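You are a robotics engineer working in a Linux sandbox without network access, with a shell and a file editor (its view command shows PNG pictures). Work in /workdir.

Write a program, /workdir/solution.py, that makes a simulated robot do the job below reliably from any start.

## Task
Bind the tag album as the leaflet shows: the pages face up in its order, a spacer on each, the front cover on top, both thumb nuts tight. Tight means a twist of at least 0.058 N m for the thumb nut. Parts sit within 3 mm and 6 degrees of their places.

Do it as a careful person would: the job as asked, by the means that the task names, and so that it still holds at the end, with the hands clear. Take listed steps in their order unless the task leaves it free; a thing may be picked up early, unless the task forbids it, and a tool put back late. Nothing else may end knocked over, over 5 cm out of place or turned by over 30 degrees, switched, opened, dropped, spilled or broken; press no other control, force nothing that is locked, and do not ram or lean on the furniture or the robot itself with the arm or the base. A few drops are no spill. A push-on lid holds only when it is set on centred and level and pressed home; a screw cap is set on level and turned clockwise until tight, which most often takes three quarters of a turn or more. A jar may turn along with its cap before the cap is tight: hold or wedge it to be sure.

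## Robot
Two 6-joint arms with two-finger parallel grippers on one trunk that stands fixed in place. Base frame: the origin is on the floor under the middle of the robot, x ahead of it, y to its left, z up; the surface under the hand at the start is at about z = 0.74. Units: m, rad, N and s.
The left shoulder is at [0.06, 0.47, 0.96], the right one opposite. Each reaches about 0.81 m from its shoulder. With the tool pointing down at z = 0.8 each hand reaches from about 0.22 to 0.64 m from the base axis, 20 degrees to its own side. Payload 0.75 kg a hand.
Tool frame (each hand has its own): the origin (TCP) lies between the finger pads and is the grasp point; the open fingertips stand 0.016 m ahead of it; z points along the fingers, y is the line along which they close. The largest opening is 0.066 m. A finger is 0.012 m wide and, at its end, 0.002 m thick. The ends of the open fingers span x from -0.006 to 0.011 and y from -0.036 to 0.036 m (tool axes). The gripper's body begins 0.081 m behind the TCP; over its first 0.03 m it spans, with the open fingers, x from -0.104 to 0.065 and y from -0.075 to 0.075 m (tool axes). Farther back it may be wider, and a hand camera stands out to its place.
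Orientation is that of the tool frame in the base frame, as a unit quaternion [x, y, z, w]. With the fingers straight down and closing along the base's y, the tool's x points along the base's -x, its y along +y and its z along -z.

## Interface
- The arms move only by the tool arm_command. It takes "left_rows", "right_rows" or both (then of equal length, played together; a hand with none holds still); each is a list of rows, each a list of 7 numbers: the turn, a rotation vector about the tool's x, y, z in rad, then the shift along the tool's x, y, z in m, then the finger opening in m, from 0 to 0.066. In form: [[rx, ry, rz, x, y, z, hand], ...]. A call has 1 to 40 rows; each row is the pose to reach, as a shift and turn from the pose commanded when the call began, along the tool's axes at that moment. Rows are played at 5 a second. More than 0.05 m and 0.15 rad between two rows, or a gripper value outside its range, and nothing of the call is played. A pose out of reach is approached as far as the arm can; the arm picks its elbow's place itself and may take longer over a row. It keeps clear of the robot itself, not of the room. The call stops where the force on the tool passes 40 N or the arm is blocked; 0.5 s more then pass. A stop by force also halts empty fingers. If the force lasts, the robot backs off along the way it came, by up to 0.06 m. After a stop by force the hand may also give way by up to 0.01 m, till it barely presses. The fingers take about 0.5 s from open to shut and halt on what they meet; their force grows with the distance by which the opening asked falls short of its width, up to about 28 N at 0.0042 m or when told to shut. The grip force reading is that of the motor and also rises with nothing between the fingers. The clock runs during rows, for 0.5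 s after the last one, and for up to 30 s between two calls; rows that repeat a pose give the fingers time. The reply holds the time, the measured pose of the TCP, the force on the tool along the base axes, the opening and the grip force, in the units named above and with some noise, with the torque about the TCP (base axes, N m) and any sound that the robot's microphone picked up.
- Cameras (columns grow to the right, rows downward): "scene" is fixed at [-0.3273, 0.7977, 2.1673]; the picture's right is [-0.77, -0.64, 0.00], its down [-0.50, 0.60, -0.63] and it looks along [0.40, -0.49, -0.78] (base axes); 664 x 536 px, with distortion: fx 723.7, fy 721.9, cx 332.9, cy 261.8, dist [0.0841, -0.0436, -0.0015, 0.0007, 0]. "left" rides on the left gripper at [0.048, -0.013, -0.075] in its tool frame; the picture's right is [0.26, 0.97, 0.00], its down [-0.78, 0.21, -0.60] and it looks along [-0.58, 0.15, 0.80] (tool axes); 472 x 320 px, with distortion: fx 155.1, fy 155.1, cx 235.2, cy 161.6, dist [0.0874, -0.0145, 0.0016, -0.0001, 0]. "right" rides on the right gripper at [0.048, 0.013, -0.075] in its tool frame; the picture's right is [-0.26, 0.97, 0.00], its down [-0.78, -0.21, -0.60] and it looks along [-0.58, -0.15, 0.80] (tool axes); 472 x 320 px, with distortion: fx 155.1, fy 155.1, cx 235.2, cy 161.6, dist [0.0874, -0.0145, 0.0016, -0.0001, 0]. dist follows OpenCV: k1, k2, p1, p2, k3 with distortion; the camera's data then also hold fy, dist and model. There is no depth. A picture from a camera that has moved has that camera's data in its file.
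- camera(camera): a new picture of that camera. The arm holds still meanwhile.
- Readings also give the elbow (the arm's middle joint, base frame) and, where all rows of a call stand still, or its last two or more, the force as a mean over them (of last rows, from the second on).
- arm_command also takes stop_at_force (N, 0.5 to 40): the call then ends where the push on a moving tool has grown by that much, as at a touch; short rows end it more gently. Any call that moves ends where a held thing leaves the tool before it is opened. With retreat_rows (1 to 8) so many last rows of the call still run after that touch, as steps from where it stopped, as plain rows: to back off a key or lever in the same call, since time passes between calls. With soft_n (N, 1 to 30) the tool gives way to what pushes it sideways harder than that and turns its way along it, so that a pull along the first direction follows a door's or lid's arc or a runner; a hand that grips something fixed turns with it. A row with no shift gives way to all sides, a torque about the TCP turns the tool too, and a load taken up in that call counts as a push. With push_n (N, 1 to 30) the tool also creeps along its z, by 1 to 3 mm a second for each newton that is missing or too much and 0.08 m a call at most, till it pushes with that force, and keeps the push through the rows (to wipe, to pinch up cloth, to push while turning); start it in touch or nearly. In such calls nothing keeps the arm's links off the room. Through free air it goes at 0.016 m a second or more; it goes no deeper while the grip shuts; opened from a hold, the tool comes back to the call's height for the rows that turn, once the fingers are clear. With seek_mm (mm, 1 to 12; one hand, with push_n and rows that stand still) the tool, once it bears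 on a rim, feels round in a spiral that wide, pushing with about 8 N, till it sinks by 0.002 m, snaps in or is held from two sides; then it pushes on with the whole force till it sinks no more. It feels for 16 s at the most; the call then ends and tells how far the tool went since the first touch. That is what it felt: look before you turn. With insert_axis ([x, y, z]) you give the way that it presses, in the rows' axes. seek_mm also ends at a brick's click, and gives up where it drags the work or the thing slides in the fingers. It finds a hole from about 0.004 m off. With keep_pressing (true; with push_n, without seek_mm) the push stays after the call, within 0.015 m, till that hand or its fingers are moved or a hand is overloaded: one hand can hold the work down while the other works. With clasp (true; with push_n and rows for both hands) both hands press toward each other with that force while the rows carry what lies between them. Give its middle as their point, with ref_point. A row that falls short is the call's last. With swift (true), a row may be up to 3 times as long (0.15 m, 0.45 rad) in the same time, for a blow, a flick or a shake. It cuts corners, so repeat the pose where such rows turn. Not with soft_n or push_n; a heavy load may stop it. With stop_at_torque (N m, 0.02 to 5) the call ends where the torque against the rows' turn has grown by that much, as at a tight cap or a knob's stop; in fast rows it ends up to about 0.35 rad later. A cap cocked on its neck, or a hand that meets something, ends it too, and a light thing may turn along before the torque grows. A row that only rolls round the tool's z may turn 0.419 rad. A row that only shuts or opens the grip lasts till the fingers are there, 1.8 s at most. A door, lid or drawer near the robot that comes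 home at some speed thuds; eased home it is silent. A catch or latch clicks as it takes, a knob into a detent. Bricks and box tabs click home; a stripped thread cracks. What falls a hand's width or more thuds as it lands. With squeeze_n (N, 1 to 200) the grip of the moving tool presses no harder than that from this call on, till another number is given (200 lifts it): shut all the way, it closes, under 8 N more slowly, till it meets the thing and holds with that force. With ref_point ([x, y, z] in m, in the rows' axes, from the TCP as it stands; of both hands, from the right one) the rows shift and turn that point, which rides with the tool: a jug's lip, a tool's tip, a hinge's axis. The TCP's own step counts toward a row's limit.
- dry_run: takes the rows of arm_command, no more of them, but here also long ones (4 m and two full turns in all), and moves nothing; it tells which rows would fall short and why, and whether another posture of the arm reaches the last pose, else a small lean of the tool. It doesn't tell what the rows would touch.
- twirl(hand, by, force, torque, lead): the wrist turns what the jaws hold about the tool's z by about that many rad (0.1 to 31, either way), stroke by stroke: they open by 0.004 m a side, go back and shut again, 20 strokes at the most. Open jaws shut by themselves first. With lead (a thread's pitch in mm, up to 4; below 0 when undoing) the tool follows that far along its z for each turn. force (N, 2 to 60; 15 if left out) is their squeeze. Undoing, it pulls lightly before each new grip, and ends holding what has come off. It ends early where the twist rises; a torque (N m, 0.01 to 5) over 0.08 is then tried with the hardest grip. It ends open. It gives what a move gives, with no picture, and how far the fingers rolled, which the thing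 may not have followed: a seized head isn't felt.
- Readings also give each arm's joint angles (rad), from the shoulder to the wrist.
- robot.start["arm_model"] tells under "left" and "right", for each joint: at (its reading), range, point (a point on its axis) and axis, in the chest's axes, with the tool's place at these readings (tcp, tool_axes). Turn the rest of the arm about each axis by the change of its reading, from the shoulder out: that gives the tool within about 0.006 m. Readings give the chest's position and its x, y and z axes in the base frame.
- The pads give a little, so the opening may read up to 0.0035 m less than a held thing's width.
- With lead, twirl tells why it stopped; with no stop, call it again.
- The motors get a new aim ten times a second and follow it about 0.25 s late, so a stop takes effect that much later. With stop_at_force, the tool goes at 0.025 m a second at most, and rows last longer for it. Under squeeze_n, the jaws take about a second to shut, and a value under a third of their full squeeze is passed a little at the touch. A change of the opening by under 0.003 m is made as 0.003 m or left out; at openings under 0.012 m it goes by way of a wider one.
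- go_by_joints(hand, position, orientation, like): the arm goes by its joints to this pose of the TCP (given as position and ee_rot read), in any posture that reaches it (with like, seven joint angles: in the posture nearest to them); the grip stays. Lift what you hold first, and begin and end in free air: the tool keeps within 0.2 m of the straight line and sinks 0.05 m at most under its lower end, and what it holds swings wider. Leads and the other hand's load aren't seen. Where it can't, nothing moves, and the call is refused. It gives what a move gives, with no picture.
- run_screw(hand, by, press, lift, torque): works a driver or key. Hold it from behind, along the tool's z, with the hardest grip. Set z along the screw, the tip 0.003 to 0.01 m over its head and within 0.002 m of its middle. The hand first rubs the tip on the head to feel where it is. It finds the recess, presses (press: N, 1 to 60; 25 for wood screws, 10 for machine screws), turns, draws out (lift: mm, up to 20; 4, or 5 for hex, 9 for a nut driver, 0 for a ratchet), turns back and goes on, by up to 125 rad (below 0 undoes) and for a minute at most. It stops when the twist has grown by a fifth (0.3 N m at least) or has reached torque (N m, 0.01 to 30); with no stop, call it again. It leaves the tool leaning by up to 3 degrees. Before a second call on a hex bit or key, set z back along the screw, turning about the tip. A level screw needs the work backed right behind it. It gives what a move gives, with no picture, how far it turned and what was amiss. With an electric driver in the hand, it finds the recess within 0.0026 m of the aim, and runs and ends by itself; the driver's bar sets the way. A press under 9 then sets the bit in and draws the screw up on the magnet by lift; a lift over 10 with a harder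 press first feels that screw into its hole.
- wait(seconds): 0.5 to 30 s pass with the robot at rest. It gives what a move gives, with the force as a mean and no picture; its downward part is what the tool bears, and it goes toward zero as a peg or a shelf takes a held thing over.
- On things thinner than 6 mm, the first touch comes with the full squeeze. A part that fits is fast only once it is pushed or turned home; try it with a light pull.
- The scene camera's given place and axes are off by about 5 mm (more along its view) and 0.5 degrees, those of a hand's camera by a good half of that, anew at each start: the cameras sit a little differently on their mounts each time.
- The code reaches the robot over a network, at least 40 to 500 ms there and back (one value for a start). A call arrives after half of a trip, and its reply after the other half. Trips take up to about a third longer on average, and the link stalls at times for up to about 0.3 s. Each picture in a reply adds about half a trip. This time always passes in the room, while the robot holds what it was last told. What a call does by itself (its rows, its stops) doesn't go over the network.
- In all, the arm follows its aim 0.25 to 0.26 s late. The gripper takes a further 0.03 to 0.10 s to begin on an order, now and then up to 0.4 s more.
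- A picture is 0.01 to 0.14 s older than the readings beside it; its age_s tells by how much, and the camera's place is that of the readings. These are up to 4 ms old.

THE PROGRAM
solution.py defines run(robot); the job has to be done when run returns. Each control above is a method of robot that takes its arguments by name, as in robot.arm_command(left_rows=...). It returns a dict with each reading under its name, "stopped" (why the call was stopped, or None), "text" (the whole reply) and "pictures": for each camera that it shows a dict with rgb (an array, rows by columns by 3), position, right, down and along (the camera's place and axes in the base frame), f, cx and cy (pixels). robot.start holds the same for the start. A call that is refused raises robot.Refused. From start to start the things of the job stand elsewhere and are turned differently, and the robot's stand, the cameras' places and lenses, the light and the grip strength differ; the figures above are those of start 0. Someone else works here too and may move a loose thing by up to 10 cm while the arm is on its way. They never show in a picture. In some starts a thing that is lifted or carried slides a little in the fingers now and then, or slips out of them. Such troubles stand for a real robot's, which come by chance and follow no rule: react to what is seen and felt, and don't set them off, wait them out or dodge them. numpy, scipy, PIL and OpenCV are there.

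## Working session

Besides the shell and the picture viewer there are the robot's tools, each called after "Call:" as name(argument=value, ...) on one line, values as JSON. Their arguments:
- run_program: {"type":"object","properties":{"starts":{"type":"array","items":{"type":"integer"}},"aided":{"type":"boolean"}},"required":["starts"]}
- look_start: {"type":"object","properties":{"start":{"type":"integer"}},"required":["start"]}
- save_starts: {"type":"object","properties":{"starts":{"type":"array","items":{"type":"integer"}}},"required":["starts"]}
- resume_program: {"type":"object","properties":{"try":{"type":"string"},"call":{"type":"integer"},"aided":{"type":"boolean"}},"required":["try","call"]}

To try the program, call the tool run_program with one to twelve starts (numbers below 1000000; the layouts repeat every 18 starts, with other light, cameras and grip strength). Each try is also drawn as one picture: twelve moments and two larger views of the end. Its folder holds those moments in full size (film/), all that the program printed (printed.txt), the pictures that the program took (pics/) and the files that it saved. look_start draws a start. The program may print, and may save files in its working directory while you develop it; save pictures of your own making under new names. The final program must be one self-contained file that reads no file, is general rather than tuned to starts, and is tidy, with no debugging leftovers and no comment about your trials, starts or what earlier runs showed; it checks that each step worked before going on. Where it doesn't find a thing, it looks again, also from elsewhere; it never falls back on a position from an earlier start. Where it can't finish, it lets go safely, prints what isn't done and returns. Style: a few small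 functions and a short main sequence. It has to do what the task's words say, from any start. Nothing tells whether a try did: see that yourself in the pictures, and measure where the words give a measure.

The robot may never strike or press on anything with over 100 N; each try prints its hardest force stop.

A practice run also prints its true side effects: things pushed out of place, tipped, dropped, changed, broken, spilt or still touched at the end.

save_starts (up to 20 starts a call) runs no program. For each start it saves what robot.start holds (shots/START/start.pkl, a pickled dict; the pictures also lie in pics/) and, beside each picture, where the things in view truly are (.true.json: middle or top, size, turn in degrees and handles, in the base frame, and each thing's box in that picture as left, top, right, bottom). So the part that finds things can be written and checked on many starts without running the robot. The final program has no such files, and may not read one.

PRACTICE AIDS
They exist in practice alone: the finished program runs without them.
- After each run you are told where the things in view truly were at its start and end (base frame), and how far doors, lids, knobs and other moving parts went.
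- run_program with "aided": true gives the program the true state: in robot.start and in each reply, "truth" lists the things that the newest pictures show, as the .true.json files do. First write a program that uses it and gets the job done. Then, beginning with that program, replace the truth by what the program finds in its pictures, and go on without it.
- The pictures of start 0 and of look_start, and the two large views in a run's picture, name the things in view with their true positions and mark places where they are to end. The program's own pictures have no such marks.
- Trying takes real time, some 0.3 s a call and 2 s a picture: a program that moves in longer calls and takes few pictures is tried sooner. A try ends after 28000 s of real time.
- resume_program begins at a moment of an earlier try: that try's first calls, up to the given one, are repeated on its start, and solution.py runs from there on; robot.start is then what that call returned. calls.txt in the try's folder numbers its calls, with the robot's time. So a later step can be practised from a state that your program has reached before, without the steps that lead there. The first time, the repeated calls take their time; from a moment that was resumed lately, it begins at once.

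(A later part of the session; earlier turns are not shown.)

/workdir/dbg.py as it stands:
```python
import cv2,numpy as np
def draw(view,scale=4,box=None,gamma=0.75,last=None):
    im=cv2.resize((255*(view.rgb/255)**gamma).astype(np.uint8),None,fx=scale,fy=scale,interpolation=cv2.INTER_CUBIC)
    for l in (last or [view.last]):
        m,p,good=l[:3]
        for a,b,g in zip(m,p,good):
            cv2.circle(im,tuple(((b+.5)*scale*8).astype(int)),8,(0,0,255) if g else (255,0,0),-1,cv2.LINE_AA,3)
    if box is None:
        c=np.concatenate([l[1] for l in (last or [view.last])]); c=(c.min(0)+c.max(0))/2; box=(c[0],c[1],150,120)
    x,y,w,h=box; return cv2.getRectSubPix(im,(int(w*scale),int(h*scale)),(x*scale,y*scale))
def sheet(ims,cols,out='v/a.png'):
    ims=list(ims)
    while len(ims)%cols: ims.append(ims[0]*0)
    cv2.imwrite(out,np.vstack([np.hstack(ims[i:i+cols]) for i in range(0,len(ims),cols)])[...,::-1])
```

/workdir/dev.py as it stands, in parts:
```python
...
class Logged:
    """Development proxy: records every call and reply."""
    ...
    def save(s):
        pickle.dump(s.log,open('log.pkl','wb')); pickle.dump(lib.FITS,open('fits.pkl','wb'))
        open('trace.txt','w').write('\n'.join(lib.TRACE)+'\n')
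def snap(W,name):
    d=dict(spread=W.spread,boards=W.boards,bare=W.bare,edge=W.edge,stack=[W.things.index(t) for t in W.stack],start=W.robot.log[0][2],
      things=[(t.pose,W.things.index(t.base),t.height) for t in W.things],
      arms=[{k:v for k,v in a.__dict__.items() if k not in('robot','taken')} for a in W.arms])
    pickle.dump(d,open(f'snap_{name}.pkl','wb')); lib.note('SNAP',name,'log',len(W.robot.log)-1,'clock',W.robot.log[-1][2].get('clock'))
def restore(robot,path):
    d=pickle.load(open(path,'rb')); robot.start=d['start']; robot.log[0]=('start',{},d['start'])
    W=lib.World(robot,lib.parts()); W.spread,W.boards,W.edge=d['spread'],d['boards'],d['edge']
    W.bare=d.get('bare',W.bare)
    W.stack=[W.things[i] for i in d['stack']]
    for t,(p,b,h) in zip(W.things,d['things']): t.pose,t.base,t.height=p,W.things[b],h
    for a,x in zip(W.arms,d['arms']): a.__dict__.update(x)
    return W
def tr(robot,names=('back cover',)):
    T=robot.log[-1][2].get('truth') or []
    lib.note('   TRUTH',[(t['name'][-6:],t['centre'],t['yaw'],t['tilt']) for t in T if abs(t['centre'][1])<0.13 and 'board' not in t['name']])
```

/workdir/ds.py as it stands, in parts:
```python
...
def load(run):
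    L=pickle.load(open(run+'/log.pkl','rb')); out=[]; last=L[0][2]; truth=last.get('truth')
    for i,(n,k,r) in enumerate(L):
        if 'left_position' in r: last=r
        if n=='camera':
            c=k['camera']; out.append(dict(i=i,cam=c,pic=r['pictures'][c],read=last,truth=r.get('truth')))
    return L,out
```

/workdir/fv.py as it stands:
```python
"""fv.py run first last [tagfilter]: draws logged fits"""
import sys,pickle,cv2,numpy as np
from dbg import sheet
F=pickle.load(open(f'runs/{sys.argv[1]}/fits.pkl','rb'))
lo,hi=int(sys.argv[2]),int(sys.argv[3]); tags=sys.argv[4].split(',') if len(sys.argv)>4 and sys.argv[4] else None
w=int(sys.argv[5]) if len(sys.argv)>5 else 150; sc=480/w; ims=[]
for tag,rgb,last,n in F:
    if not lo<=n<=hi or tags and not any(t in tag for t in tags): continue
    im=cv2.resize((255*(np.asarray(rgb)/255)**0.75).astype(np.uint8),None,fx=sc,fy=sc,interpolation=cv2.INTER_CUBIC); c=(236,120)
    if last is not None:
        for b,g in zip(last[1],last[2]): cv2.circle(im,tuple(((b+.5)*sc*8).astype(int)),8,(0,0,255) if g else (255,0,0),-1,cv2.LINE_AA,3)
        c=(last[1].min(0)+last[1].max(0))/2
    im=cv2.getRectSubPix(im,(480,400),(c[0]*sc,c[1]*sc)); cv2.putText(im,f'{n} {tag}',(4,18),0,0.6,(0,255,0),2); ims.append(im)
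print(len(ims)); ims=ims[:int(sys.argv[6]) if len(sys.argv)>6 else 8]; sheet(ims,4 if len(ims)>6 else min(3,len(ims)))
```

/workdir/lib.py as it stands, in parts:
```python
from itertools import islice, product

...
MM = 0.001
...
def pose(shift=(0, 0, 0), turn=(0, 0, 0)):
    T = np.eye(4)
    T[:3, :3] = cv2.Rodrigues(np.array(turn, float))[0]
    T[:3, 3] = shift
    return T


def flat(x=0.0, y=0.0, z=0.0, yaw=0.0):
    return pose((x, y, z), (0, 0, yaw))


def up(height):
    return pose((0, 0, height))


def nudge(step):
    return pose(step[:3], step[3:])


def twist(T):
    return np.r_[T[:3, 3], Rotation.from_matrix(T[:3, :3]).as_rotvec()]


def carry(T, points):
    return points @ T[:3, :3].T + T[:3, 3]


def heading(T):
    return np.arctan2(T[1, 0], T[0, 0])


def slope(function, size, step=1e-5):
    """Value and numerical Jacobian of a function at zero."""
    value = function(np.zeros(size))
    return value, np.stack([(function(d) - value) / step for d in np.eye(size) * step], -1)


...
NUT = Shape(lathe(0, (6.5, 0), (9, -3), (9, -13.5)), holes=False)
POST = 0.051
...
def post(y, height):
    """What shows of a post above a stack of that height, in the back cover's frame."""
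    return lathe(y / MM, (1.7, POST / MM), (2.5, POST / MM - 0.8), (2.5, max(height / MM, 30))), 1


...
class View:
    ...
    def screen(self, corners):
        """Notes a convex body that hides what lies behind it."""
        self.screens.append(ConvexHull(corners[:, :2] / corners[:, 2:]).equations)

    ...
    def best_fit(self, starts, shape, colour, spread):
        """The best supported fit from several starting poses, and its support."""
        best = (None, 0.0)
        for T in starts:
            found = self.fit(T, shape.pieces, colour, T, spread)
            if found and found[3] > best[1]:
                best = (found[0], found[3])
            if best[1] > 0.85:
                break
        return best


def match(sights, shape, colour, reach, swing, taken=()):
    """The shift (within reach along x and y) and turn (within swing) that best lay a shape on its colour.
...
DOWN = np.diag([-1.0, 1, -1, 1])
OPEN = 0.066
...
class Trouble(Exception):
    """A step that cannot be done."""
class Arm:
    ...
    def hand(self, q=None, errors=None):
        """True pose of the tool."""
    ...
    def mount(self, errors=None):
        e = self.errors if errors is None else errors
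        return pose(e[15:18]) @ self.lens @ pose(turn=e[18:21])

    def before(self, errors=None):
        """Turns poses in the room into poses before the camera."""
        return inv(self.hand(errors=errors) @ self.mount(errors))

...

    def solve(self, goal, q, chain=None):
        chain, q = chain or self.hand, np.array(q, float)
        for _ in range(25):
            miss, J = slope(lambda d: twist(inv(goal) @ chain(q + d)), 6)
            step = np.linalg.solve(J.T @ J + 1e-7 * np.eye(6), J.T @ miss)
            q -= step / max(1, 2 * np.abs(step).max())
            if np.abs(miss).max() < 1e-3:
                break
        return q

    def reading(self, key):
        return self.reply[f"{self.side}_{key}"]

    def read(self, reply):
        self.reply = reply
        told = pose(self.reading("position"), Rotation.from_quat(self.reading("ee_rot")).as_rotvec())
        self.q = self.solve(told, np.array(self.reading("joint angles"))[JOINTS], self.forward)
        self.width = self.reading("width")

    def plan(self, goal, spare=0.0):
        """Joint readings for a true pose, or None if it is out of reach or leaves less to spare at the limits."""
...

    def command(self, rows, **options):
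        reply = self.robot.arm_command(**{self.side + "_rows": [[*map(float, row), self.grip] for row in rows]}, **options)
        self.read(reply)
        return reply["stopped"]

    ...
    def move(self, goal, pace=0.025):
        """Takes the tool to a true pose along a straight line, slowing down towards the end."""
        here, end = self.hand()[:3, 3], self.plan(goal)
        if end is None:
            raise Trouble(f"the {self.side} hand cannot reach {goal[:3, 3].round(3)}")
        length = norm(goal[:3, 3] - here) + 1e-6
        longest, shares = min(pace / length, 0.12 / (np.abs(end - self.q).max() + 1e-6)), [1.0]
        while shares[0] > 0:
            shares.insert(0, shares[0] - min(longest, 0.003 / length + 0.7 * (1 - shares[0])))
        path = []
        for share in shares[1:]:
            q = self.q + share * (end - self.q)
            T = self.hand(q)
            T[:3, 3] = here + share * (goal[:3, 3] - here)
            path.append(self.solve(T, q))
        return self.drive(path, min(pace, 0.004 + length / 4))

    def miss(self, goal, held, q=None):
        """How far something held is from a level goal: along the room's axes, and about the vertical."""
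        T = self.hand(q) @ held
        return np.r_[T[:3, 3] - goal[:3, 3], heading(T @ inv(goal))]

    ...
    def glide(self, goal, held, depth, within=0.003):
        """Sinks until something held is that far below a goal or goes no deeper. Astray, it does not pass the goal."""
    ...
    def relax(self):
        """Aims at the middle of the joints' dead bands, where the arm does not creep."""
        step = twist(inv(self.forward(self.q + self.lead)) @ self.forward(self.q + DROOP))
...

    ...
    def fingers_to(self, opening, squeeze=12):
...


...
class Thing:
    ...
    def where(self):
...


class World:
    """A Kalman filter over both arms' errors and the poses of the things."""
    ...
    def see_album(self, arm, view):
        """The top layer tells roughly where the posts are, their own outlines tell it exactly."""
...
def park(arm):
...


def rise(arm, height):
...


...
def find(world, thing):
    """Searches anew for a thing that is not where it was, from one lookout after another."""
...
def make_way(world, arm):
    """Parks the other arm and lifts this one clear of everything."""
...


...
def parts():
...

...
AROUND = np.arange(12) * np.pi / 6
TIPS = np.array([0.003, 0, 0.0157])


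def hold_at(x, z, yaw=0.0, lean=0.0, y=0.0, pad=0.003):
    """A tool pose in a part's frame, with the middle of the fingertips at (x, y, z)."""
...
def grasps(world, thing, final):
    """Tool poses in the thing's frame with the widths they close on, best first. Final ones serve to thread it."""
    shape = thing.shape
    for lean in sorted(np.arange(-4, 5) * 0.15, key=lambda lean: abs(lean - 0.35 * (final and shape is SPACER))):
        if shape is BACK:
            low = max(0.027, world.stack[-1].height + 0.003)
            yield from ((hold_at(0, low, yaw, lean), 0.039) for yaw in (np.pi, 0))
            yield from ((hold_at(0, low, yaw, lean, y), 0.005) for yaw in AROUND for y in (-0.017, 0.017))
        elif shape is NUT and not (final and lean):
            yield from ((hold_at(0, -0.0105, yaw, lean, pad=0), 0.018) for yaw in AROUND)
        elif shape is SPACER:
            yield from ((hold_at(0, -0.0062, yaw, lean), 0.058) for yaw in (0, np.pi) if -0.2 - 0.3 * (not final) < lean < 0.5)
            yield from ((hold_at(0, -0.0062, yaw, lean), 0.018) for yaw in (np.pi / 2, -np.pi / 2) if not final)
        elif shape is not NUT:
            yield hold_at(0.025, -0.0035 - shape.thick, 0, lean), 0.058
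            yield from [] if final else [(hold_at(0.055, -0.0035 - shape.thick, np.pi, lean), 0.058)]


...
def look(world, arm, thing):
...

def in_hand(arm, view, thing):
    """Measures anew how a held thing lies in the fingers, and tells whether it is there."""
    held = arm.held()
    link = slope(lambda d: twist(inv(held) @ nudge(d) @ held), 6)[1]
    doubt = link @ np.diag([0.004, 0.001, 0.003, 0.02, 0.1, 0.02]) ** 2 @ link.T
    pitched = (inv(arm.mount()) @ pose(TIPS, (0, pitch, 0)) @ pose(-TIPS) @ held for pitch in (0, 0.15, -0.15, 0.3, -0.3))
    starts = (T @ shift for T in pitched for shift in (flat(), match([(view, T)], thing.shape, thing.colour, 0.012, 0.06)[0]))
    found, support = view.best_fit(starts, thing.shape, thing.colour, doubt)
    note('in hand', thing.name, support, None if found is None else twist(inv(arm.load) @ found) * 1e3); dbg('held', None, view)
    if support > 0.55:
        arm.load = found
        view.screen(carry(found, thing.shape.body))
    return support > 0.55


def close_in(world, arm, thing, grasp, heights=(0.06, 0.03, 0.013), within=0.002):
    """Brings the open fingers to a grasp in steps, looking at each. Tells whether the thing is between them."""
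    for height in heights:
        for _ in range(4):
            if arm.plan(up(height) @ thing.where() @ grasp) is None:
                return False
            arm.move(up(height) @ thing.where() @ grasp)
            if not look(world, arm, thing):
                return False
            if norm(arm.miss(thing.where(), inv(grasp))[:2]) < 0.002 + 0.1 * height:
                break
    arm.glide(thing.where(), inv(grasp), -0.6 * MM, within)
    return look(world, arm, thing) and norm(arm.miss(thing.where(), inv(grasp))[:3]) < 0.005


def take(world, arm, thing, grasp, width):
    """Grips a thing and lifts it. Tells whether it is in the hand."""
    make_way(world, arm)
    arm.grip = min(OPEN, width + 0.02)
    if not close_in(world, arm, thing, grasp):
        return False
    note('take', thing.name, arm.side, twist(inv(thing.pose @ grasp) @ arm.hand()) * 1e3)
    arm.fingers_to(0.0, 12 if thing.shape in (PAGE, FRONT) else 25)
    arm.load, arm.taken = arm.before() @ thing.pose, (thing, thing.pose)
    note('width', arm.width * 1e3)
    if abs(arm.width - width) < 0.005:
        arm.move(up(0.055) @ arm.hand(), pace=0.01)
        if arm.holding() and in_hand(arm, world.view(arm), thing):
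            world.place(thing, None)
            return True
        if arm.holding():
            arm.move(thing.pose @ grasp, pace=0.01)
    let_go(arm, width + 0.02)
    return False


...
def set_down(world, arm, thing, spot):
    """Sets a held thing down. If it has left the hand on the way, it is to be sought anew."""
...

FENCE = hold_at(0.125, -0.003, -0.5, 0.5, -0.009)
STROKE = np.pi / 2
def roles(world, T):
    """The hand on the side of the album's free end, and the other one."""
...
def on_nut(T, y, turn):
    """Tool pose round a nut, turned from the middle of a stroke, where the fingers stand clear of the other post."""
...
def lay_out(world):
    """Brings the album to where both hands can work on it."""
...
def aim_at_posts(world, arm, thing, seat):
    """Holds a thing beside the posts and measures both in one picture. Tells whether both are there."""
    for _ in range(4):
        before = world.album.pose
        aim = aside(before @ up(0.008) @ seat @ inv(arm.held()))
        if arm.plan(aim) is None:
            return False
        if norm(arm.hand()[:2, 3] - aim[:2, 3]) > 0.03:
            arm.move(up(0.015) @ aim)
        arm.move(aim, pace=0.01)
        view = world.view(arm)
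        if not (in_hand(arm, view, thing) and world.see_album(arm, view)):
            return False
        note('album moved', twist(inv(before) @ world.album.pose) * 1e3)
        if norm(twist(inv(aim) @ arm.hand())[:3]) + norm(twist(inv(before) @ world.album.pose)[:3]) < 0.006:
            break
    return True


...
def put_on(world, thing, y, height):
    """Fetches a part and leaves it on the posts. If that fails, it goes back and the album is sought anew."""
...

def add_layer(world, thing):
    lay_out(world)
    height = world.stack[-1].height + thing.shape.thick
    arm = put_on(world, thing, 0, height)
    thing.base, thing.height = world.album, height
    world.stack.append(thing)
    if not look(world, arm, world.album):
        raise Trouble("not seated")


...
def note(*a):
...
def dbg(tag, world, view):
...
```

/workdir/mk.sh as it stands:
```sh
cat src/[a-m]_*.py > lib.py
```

```bash
cd /workdir; python3 - <<'P'
import pickle,numpy as np
L=pickle.load(open('runs/031_start6/log.pkl','rb'))
for i in list(range(186,216))+list(range(226,268)):
    n,k,c=L[i]
    r=k.get('left_rows',[[0]*7])
    print(i,n[:4],len(r),round(r[-1][2],2),c['clock'],'q',c['left_joint angles'][-1],'T',c['left_ft_torque'],'F',c['left_wrist_force'],c['left_grasp_force'],c['left_width'],c['left_position'][2],'hF',c['right_wrist_force'][:2],(c['stopped'] or '')[11:17])
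P
sed -n '688,700p' runs/031_start6/calls.txt
```

```text
186 arm_ 3 0.0 1375.9 q 0.293 T [-0.03, -0.01, 0.0] F [-0.4, 0.4, 0.9] 0.2 0.0273 0.8023 hF [0.4, -0.2] 
187 arm_ 5 -1.57 1377.7 q 1.843 T [-0.05, -0.04, 0.03] F [0.2, 0.9, 0.4] 0.1 0.0273 0.8023 hF [0.1, 0.5] 
188 arm_ 3 0.0 1379.3 q 1.852 T [0.13, 0.12, 0.03] F [1.6, -1.7, 0.9] 22.1 0.0165 0.8022 hF [0.0, -0.2] 
189 arm_ 13 1.57 1382.6 q 0.291 T [0.14, 0.17, 0.01] F [2.9, -2.2, 1.8] 21.7 0.0165 0.802 hF [-0.2, -0.1] 
190 arm_ 3 0.0 1384.2 q 0.286 T [0.07, 0.08, 0.05] F [1.0, -1.4, 0.7] 0.0 0.0264 0.8019 hF [-0.6, 0.4] 
191 arm_ 5 -1.58 1386.0 q 1.848 T [0.09, 0.08, 0.03] F [5.5, -7.8, 0.7] 0.0 0.0264 0.802 hF [0.2, -0.5] 
192 arm_ 3 0.0 1387.5 q 1.862 T [0.08, 0.1, -0.01] F [1.3, -2.2, 0.0] 21.4 0.0159 0.8017 hF [0.4, -0.4] 
193 arm_ 13 1.57 1390.7 q 1.283 T [-0.04, 0.0, -0.06] F [0.4, -0.1, 0.0] 22.6 0.0159 0.8015 hF [0.0, 0.5] row 6 
194 arm_ 5 0.1 1392.5 q 1.206 T [0.01, -0.01, 0.15] F [0.0, -1.1, 0.5] 22.1 0.0159 0.8012 hF [0.0, 1.3] 
195 wait 1 0 1393.8 q 1.201 T [0.02, 0.01, 0.06] F [0.6, -0.6, 0.1] 22.2 0.0159 0.8013 hF [0.2, 1.0] 
196 wait 1 0 1395.0 q 1.199 T [0.0, -0.02, 0.05] F [0.4, -1.0, 0.5] 21.7 0.0159 0.8013 hF [-0.6, 0.1] 
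197 wait 1 0 1396.3 q 1.199 T [-0.06, -0.02, 0.04] F [0.0, -1.9, 0.7] 22.2 0.0159 0.8013 hF [0.3, -0.2] 
198 wait 1 0 1397.5 q 1.199 T [-0.03, -0.05, 0.06] F [0.2, 0.1, -0.3] 22.1 0.0159 0.8012 hF [-0.3, 0.6] 
199 arm_ 3 0.0 1399.2 q 1.192 T [0.01, -0.02, 0.02] F [-0.1, 0.7, 0.5] 0.1 0.027 0.8012 hF [-0.8, 0.6] 
200 arm_ 3 -0.67 1400.5 q 1.854 T [-0.09, -0.14, 0.0] F [-6.7, 9.6, -0.7] 0.1 0.027 0.8014 hF [-0.2, 0.0] 
201 arm_ 3 0.0 1402.1 q 1.859 T [0.18, 0.14, 0.02] F [5.8, -8.0, 3.9] 22.4 0.0165 0.801 hF [-0.3, -0.2] 
202 arm_ 13 1.57 1403.4 q 1.833 T [-0.11, 0.02, -0.03] F [0.4, 0.0, 0.2] 22.2 0.0165 0.8011 hF [0.1, 0.4] row 3 
203 arm_ 5 0.1 1405.2 q 1.745 T [0.08, -0.05, 0.07] F [-0.5, 0.1, 0.1] 22.7 0.0165 0.801 hF [-1.0, -0.6] 
204 wait 1 0 1406.5 q 1.745 T [0.05, 0.04, 0.03] F [0.5, -1.2, 0.2] 22.0 0.0165 0.801 hF [0.1, 0.3] 
205 wait 1 0 1407.8 q 1.745 T [0.03, 0.0, 0.04] F [0.1, 0.0, 0.0] 22.0 0.0165 0.801 hF [-0.2, 0.4] 
206 wait 1 0 1409.1 q 1.745 T [0.05, 0.02, 0.06] F [0.4, -0.8, 0.2] 21.3 0.0165 0.801 hF [-0.7, -0.6] 
207 wait 1 0 1410.4 q 1.745 T [0.03, 0.0, 0.04] F [0.0, -0.7, 0.1] 22.2 0.0165 0.801 hF [0.0, -0.2] 
208 arm_ 3 0.0 1412.0 q 1.745 T [-0.04, -0.02, 0.01] F [0.6, 0.6, 0.4] 0.1 0.0264 0.801 hF [0.3, -0.2] 
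209 arm_ 2 -0.12 1413.2 q 1.857 T [-0.04, -0.01, -0.02] F [0.0, 0.8, -0.8] 0.0 0.0264 0.801 hF [-0.7, 0.8] 
210 arm_ 3 0.0 1414.7 q 1.859 T [0.09, 0.13, 0.01] F [2.0, -1.8, 0.1] 21.9 0.0159 0.8009 hF [0.6, -0.4] 
211 arm_ 13 1.57 1416.1 q 1.803 T [-0.08, 0.01, 0.01] F [0.3, 0.0, -0.3] 21.9 0.0159 0.8009 hF [-0.2, -0.4] row 4 
212 arm_ 5 0.1 1417.9 q 1.719 T [0.02, 0.0, 0.06] F [0.0, 0.2, -0.9] 22.0 0.0159 0.8008 hF [-0.2, 0.2] 
213 wait 1 0 1419.2 q 1.719 T [0.05, 0.05, 0.04] F [0.5, -0.5, -0.1] 21.8 0.0159 0.8008 hF [0.0, -0.7] 
214 wait 1 0 1420.4 q 1.719 T [0.05, 0.06, 0.07] F [-0.1, -1.0, -0.1] 22.0 0.0159 0.8008 hF [0.2, -0.1] 
215 wait 1 0 1421.7 q 1.719 T [0.03, 0.05, 0.07] F [-0.3, -0.9, 0.6] 22.0 0.0159 0.8008 hF [0.2, -0.1] 
226 arm_ 3 0.0 1437.1 q 1.642 T [0.01, 0.03, 0.05] F [2.2, -2.5, -1.1] 0.1 0.027 0.8009 hF [0.4, -0.4] 
227 arm_ 2 -0.22 1438.5 q 1.85 T [-0.02, 0.02, -0.03] F [0.8, -1.2, 0.7] 0.1 0.027 0.8009 hF [0.5, 0.2] 
228 arm_ 3 0.0 1440.1 q 1.859 T [0.05, 0.1, -0.06] F [2.0, -2.4, 1.4] 22.3 0.0165 0.8008 hF [-0.4, 0.1] 
229 arm_ 13 1.57 1441.6 q 1.693 T [-0.05, -0.02, -0.04] F [-0.9, 0.6, -0.1] 21.4 0.0159 0.8008 hF [-0.4, -0.1] row 5 
230 arm_ 5 0.1 1443.4 q 1.614 T [0.05, 0.02, 0.21] F [-0.3, -1.1, 0.3] 22.2 0.0159 0.8008 hF [-1.6, 0.6] 
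231 wait 1 0 1444.6 q 1.609 T [0.07, -0.01, 0.12] F [0.2, -0.8, 0.4] 21.9 0.0159 0.8008 hF [-0.3, 0.5] 
232 wait 1 0 1446.0 q 1.607 T [0.05, 0.03, 0.07] F [0.0, -1.0, 0.4] 21.7 0.0159 0.8008 hF [-0.7, 0.1] 
233 wait 1 0 1447.2 q 1.606 T [0.01, -0.01, 0.06] F [0.7, 0.3, -0.3] 22.4 0.0159 0.8008 hF [-0.4, -0.5] 
234 wait 1 0 1448.5 q 1.606 T [0.04, 0.02, 0.11] F [1.6, -2.0, 0.5] 22.2 0.0159 0.8008 hF [-0.2, 0.2] 
235 arm_ 3 0.0 1450.0 q 1.602 T [0.03, 0.05, 0.07] F [2.4, -2.9, -0.4] 0.0 0.027 0.8008 hF [0.1, -0.7] 
236 arm_ 2 -0.26 1451.2 q 1.852 T [-0.16, -0.04, 0.01] F [-4.6, 6.3, -0.7] 0.0 0.027 0.8007 hF [-0.1, 0.0] 
237 arm_ 3 0.0 1452.8 q 1.857 T [-0.11, -0.07, -0.01] F [-3.2, 5.2, 0.4] 22.5 0.0165 0.8009 hF [-0.2, -0.3] 
238 arm_ 13 1.57 1454.4 q 1.663 T [-0.03, 0.02, -0.04] F [0.5, 0.1, 0.3] 22.3 0.0159 0.8005 hF [-0.9, 0.2] row 4 
239 arm_ 5 0.1 1456.2 q 1.592 T [0.13, 0.04, 0.18] F [1.8, -3.8, 1.5] 22.0 0.0159 0.8005 hF [-0.2, 0.3] 
240 wait 1 0 1457.5 q 1.587 T [0.08, 0.0, 0.15] F [1.1, -3.0, 0.7] 21.8 0.0159 0.8005 hF [-0.2, -0.1] 
241 wait 1 0 1458.7 q 1.585 T [0.06, 0.09, 0.12] F [2.3, -2.4, 0.8] 22.0 0.0159 0.8005 hF [-0.4, 0.2] 
242 wait 1 0 1459.9 q 1.583 T [0.08, 0.06, 0.1] F [1.8, -2.9, 0.6] 21.9 0.0159 0.8005 hF [0.0, 0.2] 
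243 wait 1 0 1461.2 q 1.583 T [0.05, 0.06, 0.08] F [2.3, -0.9, -0.1] 22.7 0.0159 0.8005 hF [-0.8, 0.1] 
244 arm_ 3 0.0 1462.8 q 1.578 T [0.08, 0.04, -0.01] F [1.4, -1.7, -0.4] 0.1 0.027 0.8004 hF [-0.1, -0.9] 
245 arm_ 2 -0.29 1464.0 q 1.854 T [-0.12, 0.02, 0.03] F [-0.7, 0.8, -0.1] 0.1 0.027 0.8008 hF [0.2, 0.9] 
246 arm_ 3 0.0 1465.6 q 1.859 T [0.06, 0.14, 0.0] F [1.7, -1.8, 0.6] 22.2 0.0159 0.8007 hF [0.1, 0.0] 
247 arm_ 13 1.57 1467.3 q 1.621 T [0.01, -0.01, -0.06] F [-0.2, 0.3, -0.1] 22.1 0.0159 0.8007 hF [-1.0, -0.3] row 4 
248 arm_ 5 0.1 1469.1 q 1.543 T [0.11, 0.04, 0.2] F [2.1, -3.7, 1.4] 22.1 0.0159 0.8007 hF [-0.7, -0.4] 
249 wait 1 0 1470.4 q 1.539 T [0.09, 0.05, 0.15] F [2.7, -4.2, 1.3] 22.1 0.0159 0.8007 hF [-0.7, 0.8] 
250 wait 1 0 1471.7 q 1.538 T [0.08, 0.06, 0.06] F [1.7, -3.4, 1.3] 21.7 0.0159 0.8007 hF [-0.9, -0.2] 
251 wait 1 0 1472.9 q 1.536 T [0.03, 0.11, 0.11] F [1.4, -3.1, 0.0] 22.1 0.0159 0.8007 hF [-0.8, 0.0] 
252 wait 1 0 1474.2 q 1.536 T [0.11, 0.04, 0.08] F [2.5, -2.6, 0.2] 21.6 0.0159 0.8007 hF [-0.4, 0.4] 
253 arm_ 3 0.0 1475.7 q 1.532 T [0.0, 0.07, 0.01] F [1.1, -2.3, 0.7] 0.1 0.027 0.8006 hF [0.4, -0.4] 
254 arm_ 2 -0.33 1476.9 q 1.857 T [-0.18, -0.03, 0.03] F [-5.5, 8.3, 0.3] 0.1 0.027 0.8006 hF [0.1, 0.6] 
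255 arm_ 3 0.0 1478.5 q 1.864 T [0.23, 0.14, -0.02] F [5.9, -7.1, 5.0] 21.6 0.0165 0.8007 hF [0.0, -0.6] 
256 arm_ 13 1.57 1480.3 q 1.585 T [-0.05, -0.02, -0.03] F [-0.7, 0.5, -0.5] 21.6 0.0159 0.8005 hF [-1.4, -1.4] row 5 
257 arm_ 5 0.1 1482.0 q 1.506 T [0.04, 0.02, 0.17] F [0.6, -1.4, 0.3] 22.2 0.0159 0.8005 hF [-0.4, -0.6] 
258 wait 1 0 1483.3 q 1.503 T [0.02, 0.05, 0.14] F [1.0, -1.4, -0.1] 22.8 0.0159 0.8005 hF [-0.3, 1.0] 
259 wait 1 0 1484.5 q 1.501 T [-0.02, 0.0, 0.06] F [-0.5, -1.1, 0.2] 22.0 0.0159 0.8005 hF [-0.5, 0.5] 
260 wait 1 0 1485.8 q 1.499 T [0.03, 0.05, 0.11] F [0.1, -0.4, 0.9] 22.7 0.0159 0.8005 hF [-0.2, -0.1] 
261 wait 1 0 1487.1 q 1.499 T [-0.01, 0.01, 0.08] F [0.7, -1.4, 0.8] 22.3 0.0159 0.8005 hF [0.2, 0.7] 
262 arm_ 3 0.0 1488.7 q 1.496 T [0.03, 0.09, 0.03] F [1.5, -1.7, -0.1] 0.0 0.027 0.8004 hF [1.0, 0.4] 
263 arm_ 2 -0.37 1489.9 q 1.862 T [-0.15, -0.11, 0.02] F [-7.0, 10.2, -0.5] 0.1 0.027 0.8011 hF [0.2, -0.6] 
264 arm_ 3 0.0 1491.5 q 1.864 T [0.3, 0.24, -0.01] F [5.3, -7.9, 6.1] 21.8 0.0168 0.8021 hF [0.0, 0.2] 
265 arm_ 13 1.57 1495.2 q 0.604 T [0.08, 0.06, 0.06] F [-0.6, -0.1, 0.1] 17.9 0.0 0.8022 hF [0.5, -1.4] row 11
266 arm_ 5 0.1 1496.9 q 0.511 T [0.06, 0.03, 0.03] F [1.6, -1.9, -0.5] 17.4 0.0 0.8021 hF [-0.9, 0.0] 
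267 wait 1 0 1498.2 q 0.511 T [0.03, 0.02, 0.01] F [2.0, -1.8, -0.6] 17.5 0.0 0.802 hF [-0.5, 0.4] 
688 1379.3 s arm_command
689 1382.6 s arm_command
690 1384.2 s arm_command
691 1386.0 s arm_command
692 1387.5 s arm_command
693 1390.7 s arm_command
694 1392.5 s arm_command
695 1393.8 s wait
696 1395.0 s wait
697 1396.3 s wait
698 1397.5 s wait
699 1399.2 s arm_command
700 1400.5 s arm_command
```

```bash
cd /workdir; python3 - <<'P'
def sub(path,a,b):
    s=open(path).read(); assert s.count(a)==1,(path,a,s.count(a)); open(path,'w').write(s.replace(a,b))
sub('src/h_bind.py','FENCE = hold_at(0.125, -0.003, -0.5, 0.5, -0.009)','FENCE = hold_at(0.125, -0.003, -0.5, 0.42, -0.009)')
sub('src/g_grasp.py','''for yaw in (np.pi, 0))
''','''for yaw in (np.pi, 0) if len(world.bare) == 2)
''')
sub('src/g_grasp.py','for yaw in AROUND for y in (-0.017, 0.017))','for yaw in AROUND for y in world.bare)')
s=open('src/h_bind.py').read()
i=s.index('def add_layer(')
s=s[:i]+'''def inspect(world, arm):
    """Looks at the album from where the hand is, and if need be from over its spine. Tells whether it is as expected."""
    for x, z in ((None, None), (0.03, 0.1), (0.05, 0.075)):
        tool = arm.hand() if x is None else world.album.pose @ hold_at(x, z)
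        if arm.plan(tool) is not None:
            arm.move(tool)
            if look(world, arm, world.album):
                return True
    return False


def add_layer(world, thing):
    album = world.album
    for _ in range(3):
        lay_out(world)
        height = world.stack[-1].height + thing.shape.thick
        arm = put_on(world, thing, 0, height)
        thing.base, thing.height = album, height
        world.stack.append(thing)
        if inspect(world, arm):
            return
        note('NOT SEATED', thing.name)
        thing.base, thing.height = world.stack.pop(), 0.0
    raise Trouble(f"the {thing.name} does not lie on the stack")


# ---------------------------------------------------------------- the nuts

TIGHT = 0.13  # as read: the 0.058 N m asked for, the wrist's own friction and a margin


def fence(world, arm):
    """Stands a finger on the table beside the album's free end, so that the album cannot turn along with a nut."""
    album = world.album
    make_way(world, arm)
    arm.grip = OPEN
    arm.move(album.pose @ hold_at(0.075, 0.075, -0.5, 0.25))
    if not look(world, arm, album):
        return False
    for height in (0.06, 0.014):
        arm.move(up(height) @ album.pose @ FENCE)
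    arm.glide(album.pose, inv(FENCE), MM)
    arm.relax()
    note('fence', arm.miss(album.pose, inv(FENCE)) * 1e3)
    return arm.miss(album.pose, inv(FENCE))[2] < 0.004


def roll(arm, angle, step, shift=(0, 0, 0), **options):
    return arm.command([(0, 0, a, *shift) for a in np.linspace(0, angle, 2 + int(abs(angle) / step))], **options)


def resists(arm):
    """Turns a little further after a stop. Tells whether the twist grows to that of a tight nut."""
    for _ in range(4):
        roll(arm, 0.09, 0.05)
        note('proof', arm.reading('ft_torque'), arm.width * 1e3)
        if arm.reading("ft_torque")[2] > TIGHT:
            return True
    return False


def screw_down(arm, start):
    """Turns the nut between the fingers stroke by stroke. Tells whether it has become tight."""
    for k in range(45):
        back = twist(inv(arm.hand()) @ start)
        roll(arm, back[5], 0.4, 0.4 * back[:3])
        arm.fingers_to(0.0, 20)
        gripped = 0.0145 < arm.width < 0.02
        note('stroke', k, back[:3] * 1e3, arm.width * 1e3)
        tight = gripped and roll(arm, STROKE, 0.14, stop_at_torque=0.07) and resists(arm)
        arm.fingers_to(0.027)
        if tight or not gripped:
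            return bool(tight)
    return False


def tighten(world, y):
    """One hand keeps the album from turning while the other screws down the nut on a post."""
    album, tight = world.album, False
    helper, worker = roles(world, album.pose)
    if fence(world, helper):
        worker.grip = 0.027
        if close_in(world, worker, album, on_nut(album.pose, y, -np.sign(heading(album.pose)) * STROKE / 2), (0.06, 0.022)):
            worker.relax()
            tight = screw_down(worker, album.pose @ on_nut(album.pose, y, STROKE / 2))
        rise(worker, 0.86)
        helper.move(pose(carry(flat(yaw=heading(album.pose)), np.array([0.02, -0.008, 0.02]))) @ helper.hand())
    park(helper)
    return tight


def capped(world, y):
    """Whether a nut is seen on a post. The album is sought anew if it has been moved."""
    for _ in range(3):
        worker = roles(world, world.album.pose)[1]
        make_way(world, worker)
        worker.grip = OPEN
        worker.move(world.album.pose @ hold_at(0.02, 0.1))
        view = world.view(worker)
        if world.see_album(worker, view):
            T = worker.before() @ world.album.pose @ pose((0, y, POST + 0.004))
            score = match([(view, T)], NUT, "yellow", 0.003, 0)[1]
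            note('capped', score)
            return score > 0.4
        find(world, world.album)
        lay_out(world)
    raise Trouble("the album does not look as it should")


def fasten(world, nut):
    y = world.bare[0]
    for _ in range(5):
        if y in world.bare:
            put_on(world, nut, y, POST + 0.007)
            world.bare.remove(y)
        tight = tighten(world, y)
        if not capped(world, y):
            world.bare.insert(0, y)
        elif tight:
            return
    raise Trouble("a thumb nut is not tight")


def withdraw(world):
    """Puts back whatever is still held and takes both hands clear."""
    for arm in world.arms:
        if arm.load is not None:
            set_down(world, arm, *arm.taken)
        arm.fingers_to(OPEN)
        park(arm)
'''
open('src/h_bind.py','w').write(s)
P
sh mk.sh; cat t23.py; cat > solution.py <<'E'
import sys
sys.path.insert(0,'/workdir')
from dev import *
from lib import *
def run(robot):
    robot=Logged(robot)
    try:
        W=restore(robot,'/workdir/runs/021_start6/snap_10.pkl')
        for i in (12,13):
            fasten(W,W.things[i]); snap(W,i); tr(robot)
        withdraw(W)
    except Exception: print(traceback.format_exc()[-600:])
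    finally: robot.save()
E
```

```text
from t17 import *
import pickle
for s in range(18):
    st=pickle.load(open(f'shots/{s}/start.pkl','rb'))
    class R: start=st
    W=World(R,parts()); t0=time.time()
    TT=truth(s)
    used=[]
    for th in W.things:
        t=[t for t in TT if t['name']==NM[th.shape] and t not in used][0]; used.append(t)
        c=t['centre']; th.pose=flat(c[0],c[1],{BACK:TABLE,NUT:BOARD}.get(th.shape,RISER)+th.shape.thick,np.radians(t['yaw']))@pose((-0.0575*(th.shape.label is not None),0,0))
    C=np.concatenate([carry(t.pose,t.shape.body) for t in W.loose()]); W.boards=[C[C[:,1]>0],C[C[:,1]<0]]; W.edge=C[:,0].min()-0.02
    site=work_site(W)
    out=[]
    was=handy(W,W.album.pose)
    for th in [W.album]+W.loose():
        goal=site if th is W.album else site@pose((0,0.017*(th.shape is NUT)*(1 if th is W.things[12] else -1),0.02+0.04*(th.shape is NUT))); fin=th is not W.album
        L=lambda p:'%s%.2f/%d'%(p[0].side[0],np.arccos(-p[1][2,2]),p[2]*1e3)
        try:
            p=route(W,th,goal,fin)
            if p[4] is not None: th.pose=p[4]; out.append(th.name[:4]+' via %d,%d '%tuple(p[4][:2,3]*100)+L(p)+' '+L(route(W,th,goal,fin)))
            elif th is W.album: out.append(L(p))
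        except Trouble: out.append(th.name+' FAIL')
        th.pose=site if th is W.album else None
    print(s,was,round(W.edge,3),np.round(site[:2,3],2)*100,round(heading(site),1),out,round(time.time()-t0,1))
```

Call:
resume_program(try="021_start6", call=500, aided=true)

```text
start 6: the program ran to its end; ended at 1026 s after 17 calls; force stops 0; side effects: album nut0 is still touched; picture: runs/032_start6/film.png
truly, at the start (base frame, m): back cover middle [0.512, -0.055, 0.767], turned -58.0 degrees; album page middle [0.6, 0.259, 0.76], turned -86.0 degrees; spine spacer middle [0.409, 0.116, 0.758], turned -86.0 degrees; album page middle [0.375, -0.377, 0.76], turned -89.0 degrees; spine spacer middle [0.509, 0.123, 0.758], turned -86.0 degrees; album page middle [0.4, 0.245, 0.76], turned -86.0 degrees; spine spacer middle [0.608, 0.129, 0.758], turned -86.0 degrees; album page middle [0.475, -0.376, 0.76], turned -89.0 degrees; spine spacer middle [0.373, -0.247, 0.758], turned -89.0 degrees; album page middle [0.5, 0.252, 0.76], turned -86.0 degrees; spine spacer middle [0.473, -0.246, 0.758], turned -89.0 degrees; front cover middle [0.575, -0.375, 0.757], turned -89.0 degrees; thumb nut middle [0.548, -0.251, 0.755], turned 91.0 degrees; thumb nut middle [0.607, -0.27, 0.755], turned -147.0 degrees; cover board middle [0.474, -0.341, 0.748], turned -89.0 degrees; page board middle [0.502, 0.217, 0.748], turned -86.0 degrees
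truly, at the end (base frame, m): back cover middle [0.375, -0.04, 0.767], turned -84.0 degrees; album page middle [0.376, -0.04, 0.746], turned -84.0 degrees; spine spacer middle [0.37, 0.017, 0.748], turned -84.0 degrees; album page middle [0.375, -0.04, 0.754], turned -84.0 degrees; spine spacer middle [0.369, 0.015, 0.77], turned -84.0 degrees; album page middle [0.377, -0.041, 0.761], turned -83.0 degrees; spine spacer middle [0.37, 0.016, 0.777], turned 96.0 degrees; album page middle [0.376, -0.041, 0.768], turned -84.0 degrees; spine spacer middle [0.369, 0.017, 0.762], turned 96.0 degrees; album page middle [0.375, -0.04, 0.775], turned -84.0 degrees; spine spacer middle [0.369, 0.016, 0.755], turned 97.0 degrees; front cover middle [0.375, -0.042, 0.781], turned -84.0 degrees; thumb nut middle [0.445, 0.032, 0.799], turned 153.0 degrees; page board middle [0.502, 0.217, 0.748], turned -86.0 degrees; cover board middle [0.474, -0.341, 0.748], turned -89.0 degrees; leaflet middle [0.795, -0.139, 0.873], turned -94.0 degrees
ing, world.album.pose @ pose((0, y, height)), True)
                ~~~~~^^^^^^^^^^^^^^^^^^^^^^^^^^^^^^^^^^^^^^^^^^^^^^^^^^^^^^^^^^^^^
  File "/workdir/lib.py", line 896, in fetch
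    set_down(world, arm, thing, spot @ turn)
    ~~~~~~~~^^^^^^^^^^^^^^^^^^^^^^^^^^^^^^^^
  File "/workdir/lib.py", line 877, in set_down
    arm.move(up(0.012) @ spot @ inv(arm.held()))
    ~~~~~~~~^^^^^^^^^^^^^^^^^^^^^^^^^^^^^^^^^^^^
  File "/workdir/lib.py", line 386, in move
    raise Trouble(f"the {self.side} hand cannot reach {goal[:3, 3].round(3)}")
lib.Trouble: the right hand cannot reach [0.449 0.04  0.772]
```

```bash
cd /workdir; ./tv.sh 032_start6 1 40 all| cut -c1-230; python3 fv.py 032_start6 1 400 held 60 3
```

```text
1 plan thumb nut right 0.02 [0.0,-0.3,0.0] [0.45,0.04,0.75,0.0,0.0,0.0]
2   see thumb nut [1.0,0.8] 1.0 [-0.3,-1.3,0.4,-0.5,0.1,4.5]
3   see thumb nut [1.0,0.7] 1.0 [-0.4,-0.4,0.3,0.4,0.3,10.7]
4   see thumb nut [1.0,0.7] 0.86 [0.3,0.1,-0.2,0.4,-0.4,13.7]
   g  0.8,-0.3,13.5 -0.6,-0.1,10.1 -2.1,-1.1,5.2 0.1,-0.3,3.4 0.0,-0.3,1.8 0.0,-0.2,-0.6
11   see thumb nut [1.0,0.7] 0.84 [-0.3,-0.3,-0.3,0.0,-0.3,29.0]
12 take thumb nut right [-0.2,0.1,0.4,10.5,-1.5,25.3]
13 width 17.1
14 in hand thumb nut 1.0 [1.5,0.5,-1.0,2.0,-14.3,0.6]
15 in hand thumb nut 0.82 [-2.5,0.0,-0.2,-9.0,-279.2,-0.6]
16 
2
```

View /workdir/v/a.png

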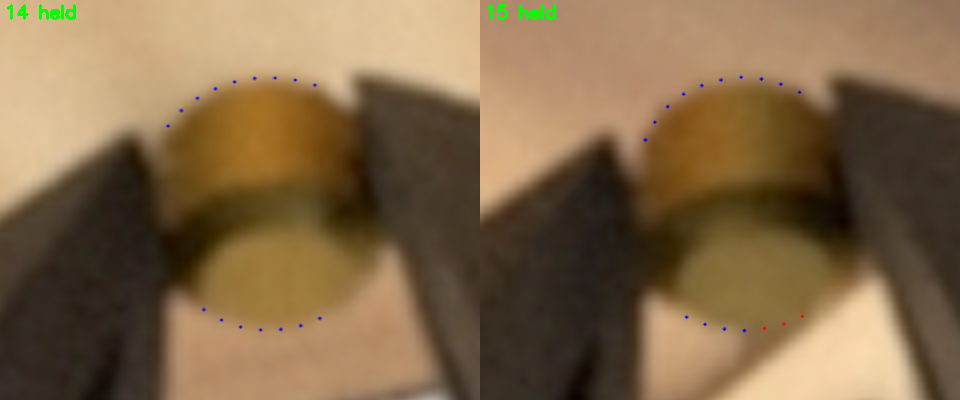

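```bash
cd /workdir; python3 - <<'P'
def sub(path,a,b):
    s=open(path).read(); assert s.count(a)==1,(path,a,s.count(a)); open(path,'w').write(s.replace(a,b))
sub('src/c_view.py','''        """The best supported fit from several starting poses, and its support."""''','''        """The best supported fit from several starting poses, the likeliest first, and its support."""''')
sub('src/c_view.py','if found and found[3] > best[1]:','if found and found[3] > 1.08 * best[1]:')
s=open('src/g_grasp.py').read()
i,j=s.index('def in_hand('),s.index('def close_in(')
s=s[:i]+'''def in_hand(arm, view, thing):
    """Measures anew how a held thing lies in the fingers, and tells whether it is there."""
    held, round_ = arm.held(), thing.shape is NUT
    slipped = lambda d: pose(TIPS) @ nudge(d) @ pose(-TIPS) @ held
    link = slope(lambda d: twist(inv(held) @ slipped(d)), 6)[1]
    doubt = link @ np.diag([0.0008, 0.001, 0.003, 0.02, 0.02 if round_ else 0.1, 0.02]) ** 2 @ link.T
    slips = [(0, 0), (0.004, 0), (-0.004, 0)] + [(0, pitch) for pitch in (0.15, -0.15, 0.3, -0.3) if not round_]
    guesses = (inv(arm.mount()) @ slipped(np.array([0, 0, z, 0, pitch, 0])) for z, pitch in slips)
    starts = (T @ shift for T in guesses for shift in (flat(), match([(view, T)], thing.shape, thing.colour, 0.012, 0.06)[0]))
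    found, support = view.best_fit(chain([arm.gripped], starts), thing.shape, thing.colour, doubt)
    note('in hand', thing.name, support, None if found is None else twist(inv(arm.gripped) @ found) * 1e3); dbg('held', None, view)
    if support > 0.55:
        arm.load = found
        view.screen(carry(found, thing.shape.body))
    return support > 0.55


'''+s[j:]
open('src/g_grasp.py','w').write(s)
sub('src/g_grasp.py','''    arm.load, arm.taken = arm.before() @ thing.pose, (thing, thing.pose)
''','''    arm.load = arm.gripped = arm.before() @ thing.pose
    arm.taken = thing, thing.pose
''')
sub('src/a_geo.py','import islice, product','import chain, islice, product')
sub('src/d_arm.py','''    def solve(self, goal, q, chain=None):
        chain, q = chain or self.hand, np.array(q, float)''','''    def solve(self, goal, q, model=None):
        model, q = model or self.hand, np.array(q, float)''')
sub('src/d_arm.py','chain(q + d)','model(q + d)')
sub('src/d_arm.py','''    def command(self''','''    def eased(self, goal):
        """Joint readings for a true pose, with the tool leaning a little where it must, or None."""
        across = np.cross((0, 0, 1), goal[:3, 3] - self.points[1])
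        tips = carry(goal, TIPS)
        for lean in (0, -0.04, 0.04, -0.08, 0.08, -0.15, 0.15):
            q = self.plan(pose(tips, lean * across / norm(across)) @ pose(-tips) @ goal)
            if q is not None:
                return q
        return None

    def command(self''')
sub('src/d_arm.py','''        here, end = self.hand()[:3, 3], self.plan(goal)
        if end is None:
            raise Trouble(f"the {self.side} hand cannot reach {goal[:3, 3].round(3)}")
''','''        here, end = self.hand()[:3, 3], self.eased(goal)
        if end is None:
            raise Trouble(f"the {self.side} hand cannot reach {goal[:3, 3].round(3)}")
        goal = self.hand(end)
''')
sub('src/g_grasp.py','TIPS = np.array([0.003, 0, 0.0157])\n','')
sub('src/b_parts.py','PALM =','TIPS = np.array([3, 0, 15.7]) * MM\nPALM =')
sub('src/h_bind.py','if arm.plan(aim) is None:','if arm.eased(aim) is None:')
sub('src/g_grasp.py','if arm.plan(up(height) @ thing.where() @ grasp) is None:','if arm.eased(up(height) @ thing.where() @ grasp) is None:')
P
sh mk.sh; python3 - <<'P'
# which lean sign extends the reach?
import pickle
from lib import *
class R: start=pickle.load(open('shots/0/start.pkl','rb'))
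W=World(R,parts()); a=W.arms[1]
for y in (0.0,0.01,0.02,0.04):
    g=flat(0.44,y,0.78)@DOWN; q=a.eased(g); print(y,None if q is None else (twist(inv(g)@a.hand(q))*1e3).round())
P
```

```text
0.0 [  0.  -0.  -0. -31. -25.  -0.]
0.01 [  1.  -1.  -0. -63. -50.  -0.]
0.02 [   1.   -2.   -0. -119.  -92.   -0.]
0.04 None
```

Call:
resume_program(try="021_start6", call=500, aided=true)

```text
start 6: the program ran to its end; ended at 2167 s after 537 calls; force stops 0; side effects: none; picture: runs/033_start6/film.png
truly, at the start (base frame, m): back cover middle [0.512, -0.055, 0.767], turned -58.0 degrees; album page middle [0.6, 0.259, 0.76], turned -86.0 degrees; spine spacer middle [0.409, 0.116, 0.758], turned -86.0 degrees; album page middle [0.375, -0.377, 0.76], turned -89.0 degrees; spine spacer middle [0.509, 0.123, 0.758], turned -86.0 degrees; album page middle [0.4, 0.245, 0.76], turned -86.0 degrees; spine spacer middle [0.608, 0.129, 0.758], turned -86.0 degrees; album page middle [0.475, -0.376, 0.76], turned -89.0 degrees; spine spacer middle [0.373, -0.247, 0.758], turned -89.0 degrees; album page middle [0.5, 0.252, 0.76], turned -86.0 degrees; spine spacer middle [0.473, -0.246, 0.758], turned -89.0 degrees; front cover middle [0.575, -0.375, 0.757], turned -89.0 degrees; thumb nut middle [0.548, -0.251, 0.755], turned 91.0 degrees; thumb nut middle [0.607, -0.27, 0.755], turned -147.0 degrees; cover board middle [0.474, -0.341, 0.748], turned -89.0 degrees; page board middle [0.502, 0.217, 0.748], turned -86.0 degrees
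truly, at the end (base frame, m): back cover middle [0.386, -0.024, 0.767], turned -91.0 degrees; album page middle [0.386, -0.024, 0.746], turned -91.0 degrees; spine spacer middle [0.387, 0.033, 0.748], turned -91.0 degrees; album page middle [0.385, -0.025, 0.754], turned -91.0 degrees; spine spacer middle [0.387, 0.032, 0.77], turned -91.0 degrees; album page middle [0.386, -0.025, 0.761], turned -91.0 degrees; spine spacer middle [0.387, 0.033, 0.778], turned 89.0 degrees; album page middle [0.386, -0.025, 0.769], turned -91.0 degrees; spine spacer middle [0.387, 0.032, 0.763], turned 89.0 degrees; album page middle [0.385, -0.025, 0.776], turned -92.0 degrees; spine spacer middle [0.387, 0.032, 0.755], turned 89.0 degrees; front cover middle [0.387, -0.024, 0.782], turned -90.0 degrees; thumb nut middle [0.404, 0.032, 0.79], turned -8.0 degrees; thumb nut middle [0.37, 0.033, 0.79], turned 116.0 degrees; cover board middle [0.474, -0.341, 0.748], turned -89.0 degrees; page board middle [0.502, 0.217, 0.748], turned -86.0 degrees
^^^^^^^^^^^^^^
  File "/workdir/lib.py", line 1148, in fasten
    put_on(world, nut, y, POST + 0.007)
    ~~~~~~^^^^^^^^^^^^^^^^^^^^^^^^^^^^^
  File "/workdir/lib.py", line 1024, in put_on
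    arm, turn = fetch(world, thing, world.album.pose @ pose((0, y, height)), True)
                ~~~~~^^^^^^^^^^^^^^^^^^^^^^^^^^^^^^^^^^^^^^^^^^^^^^^^^^^^^^^^^^^^^
  File "/workdir/lib.py", line 906, in fetch
    find(world, thing)
    ~~~~^^^^^^^^^^^^^^
  File "/workdir/lib.py", line 689, in find
    raise Trouble(f"the {thing.name} is nowhere to be seen")
lib.Trouble: the thumb nut is nowhere to be seen
```

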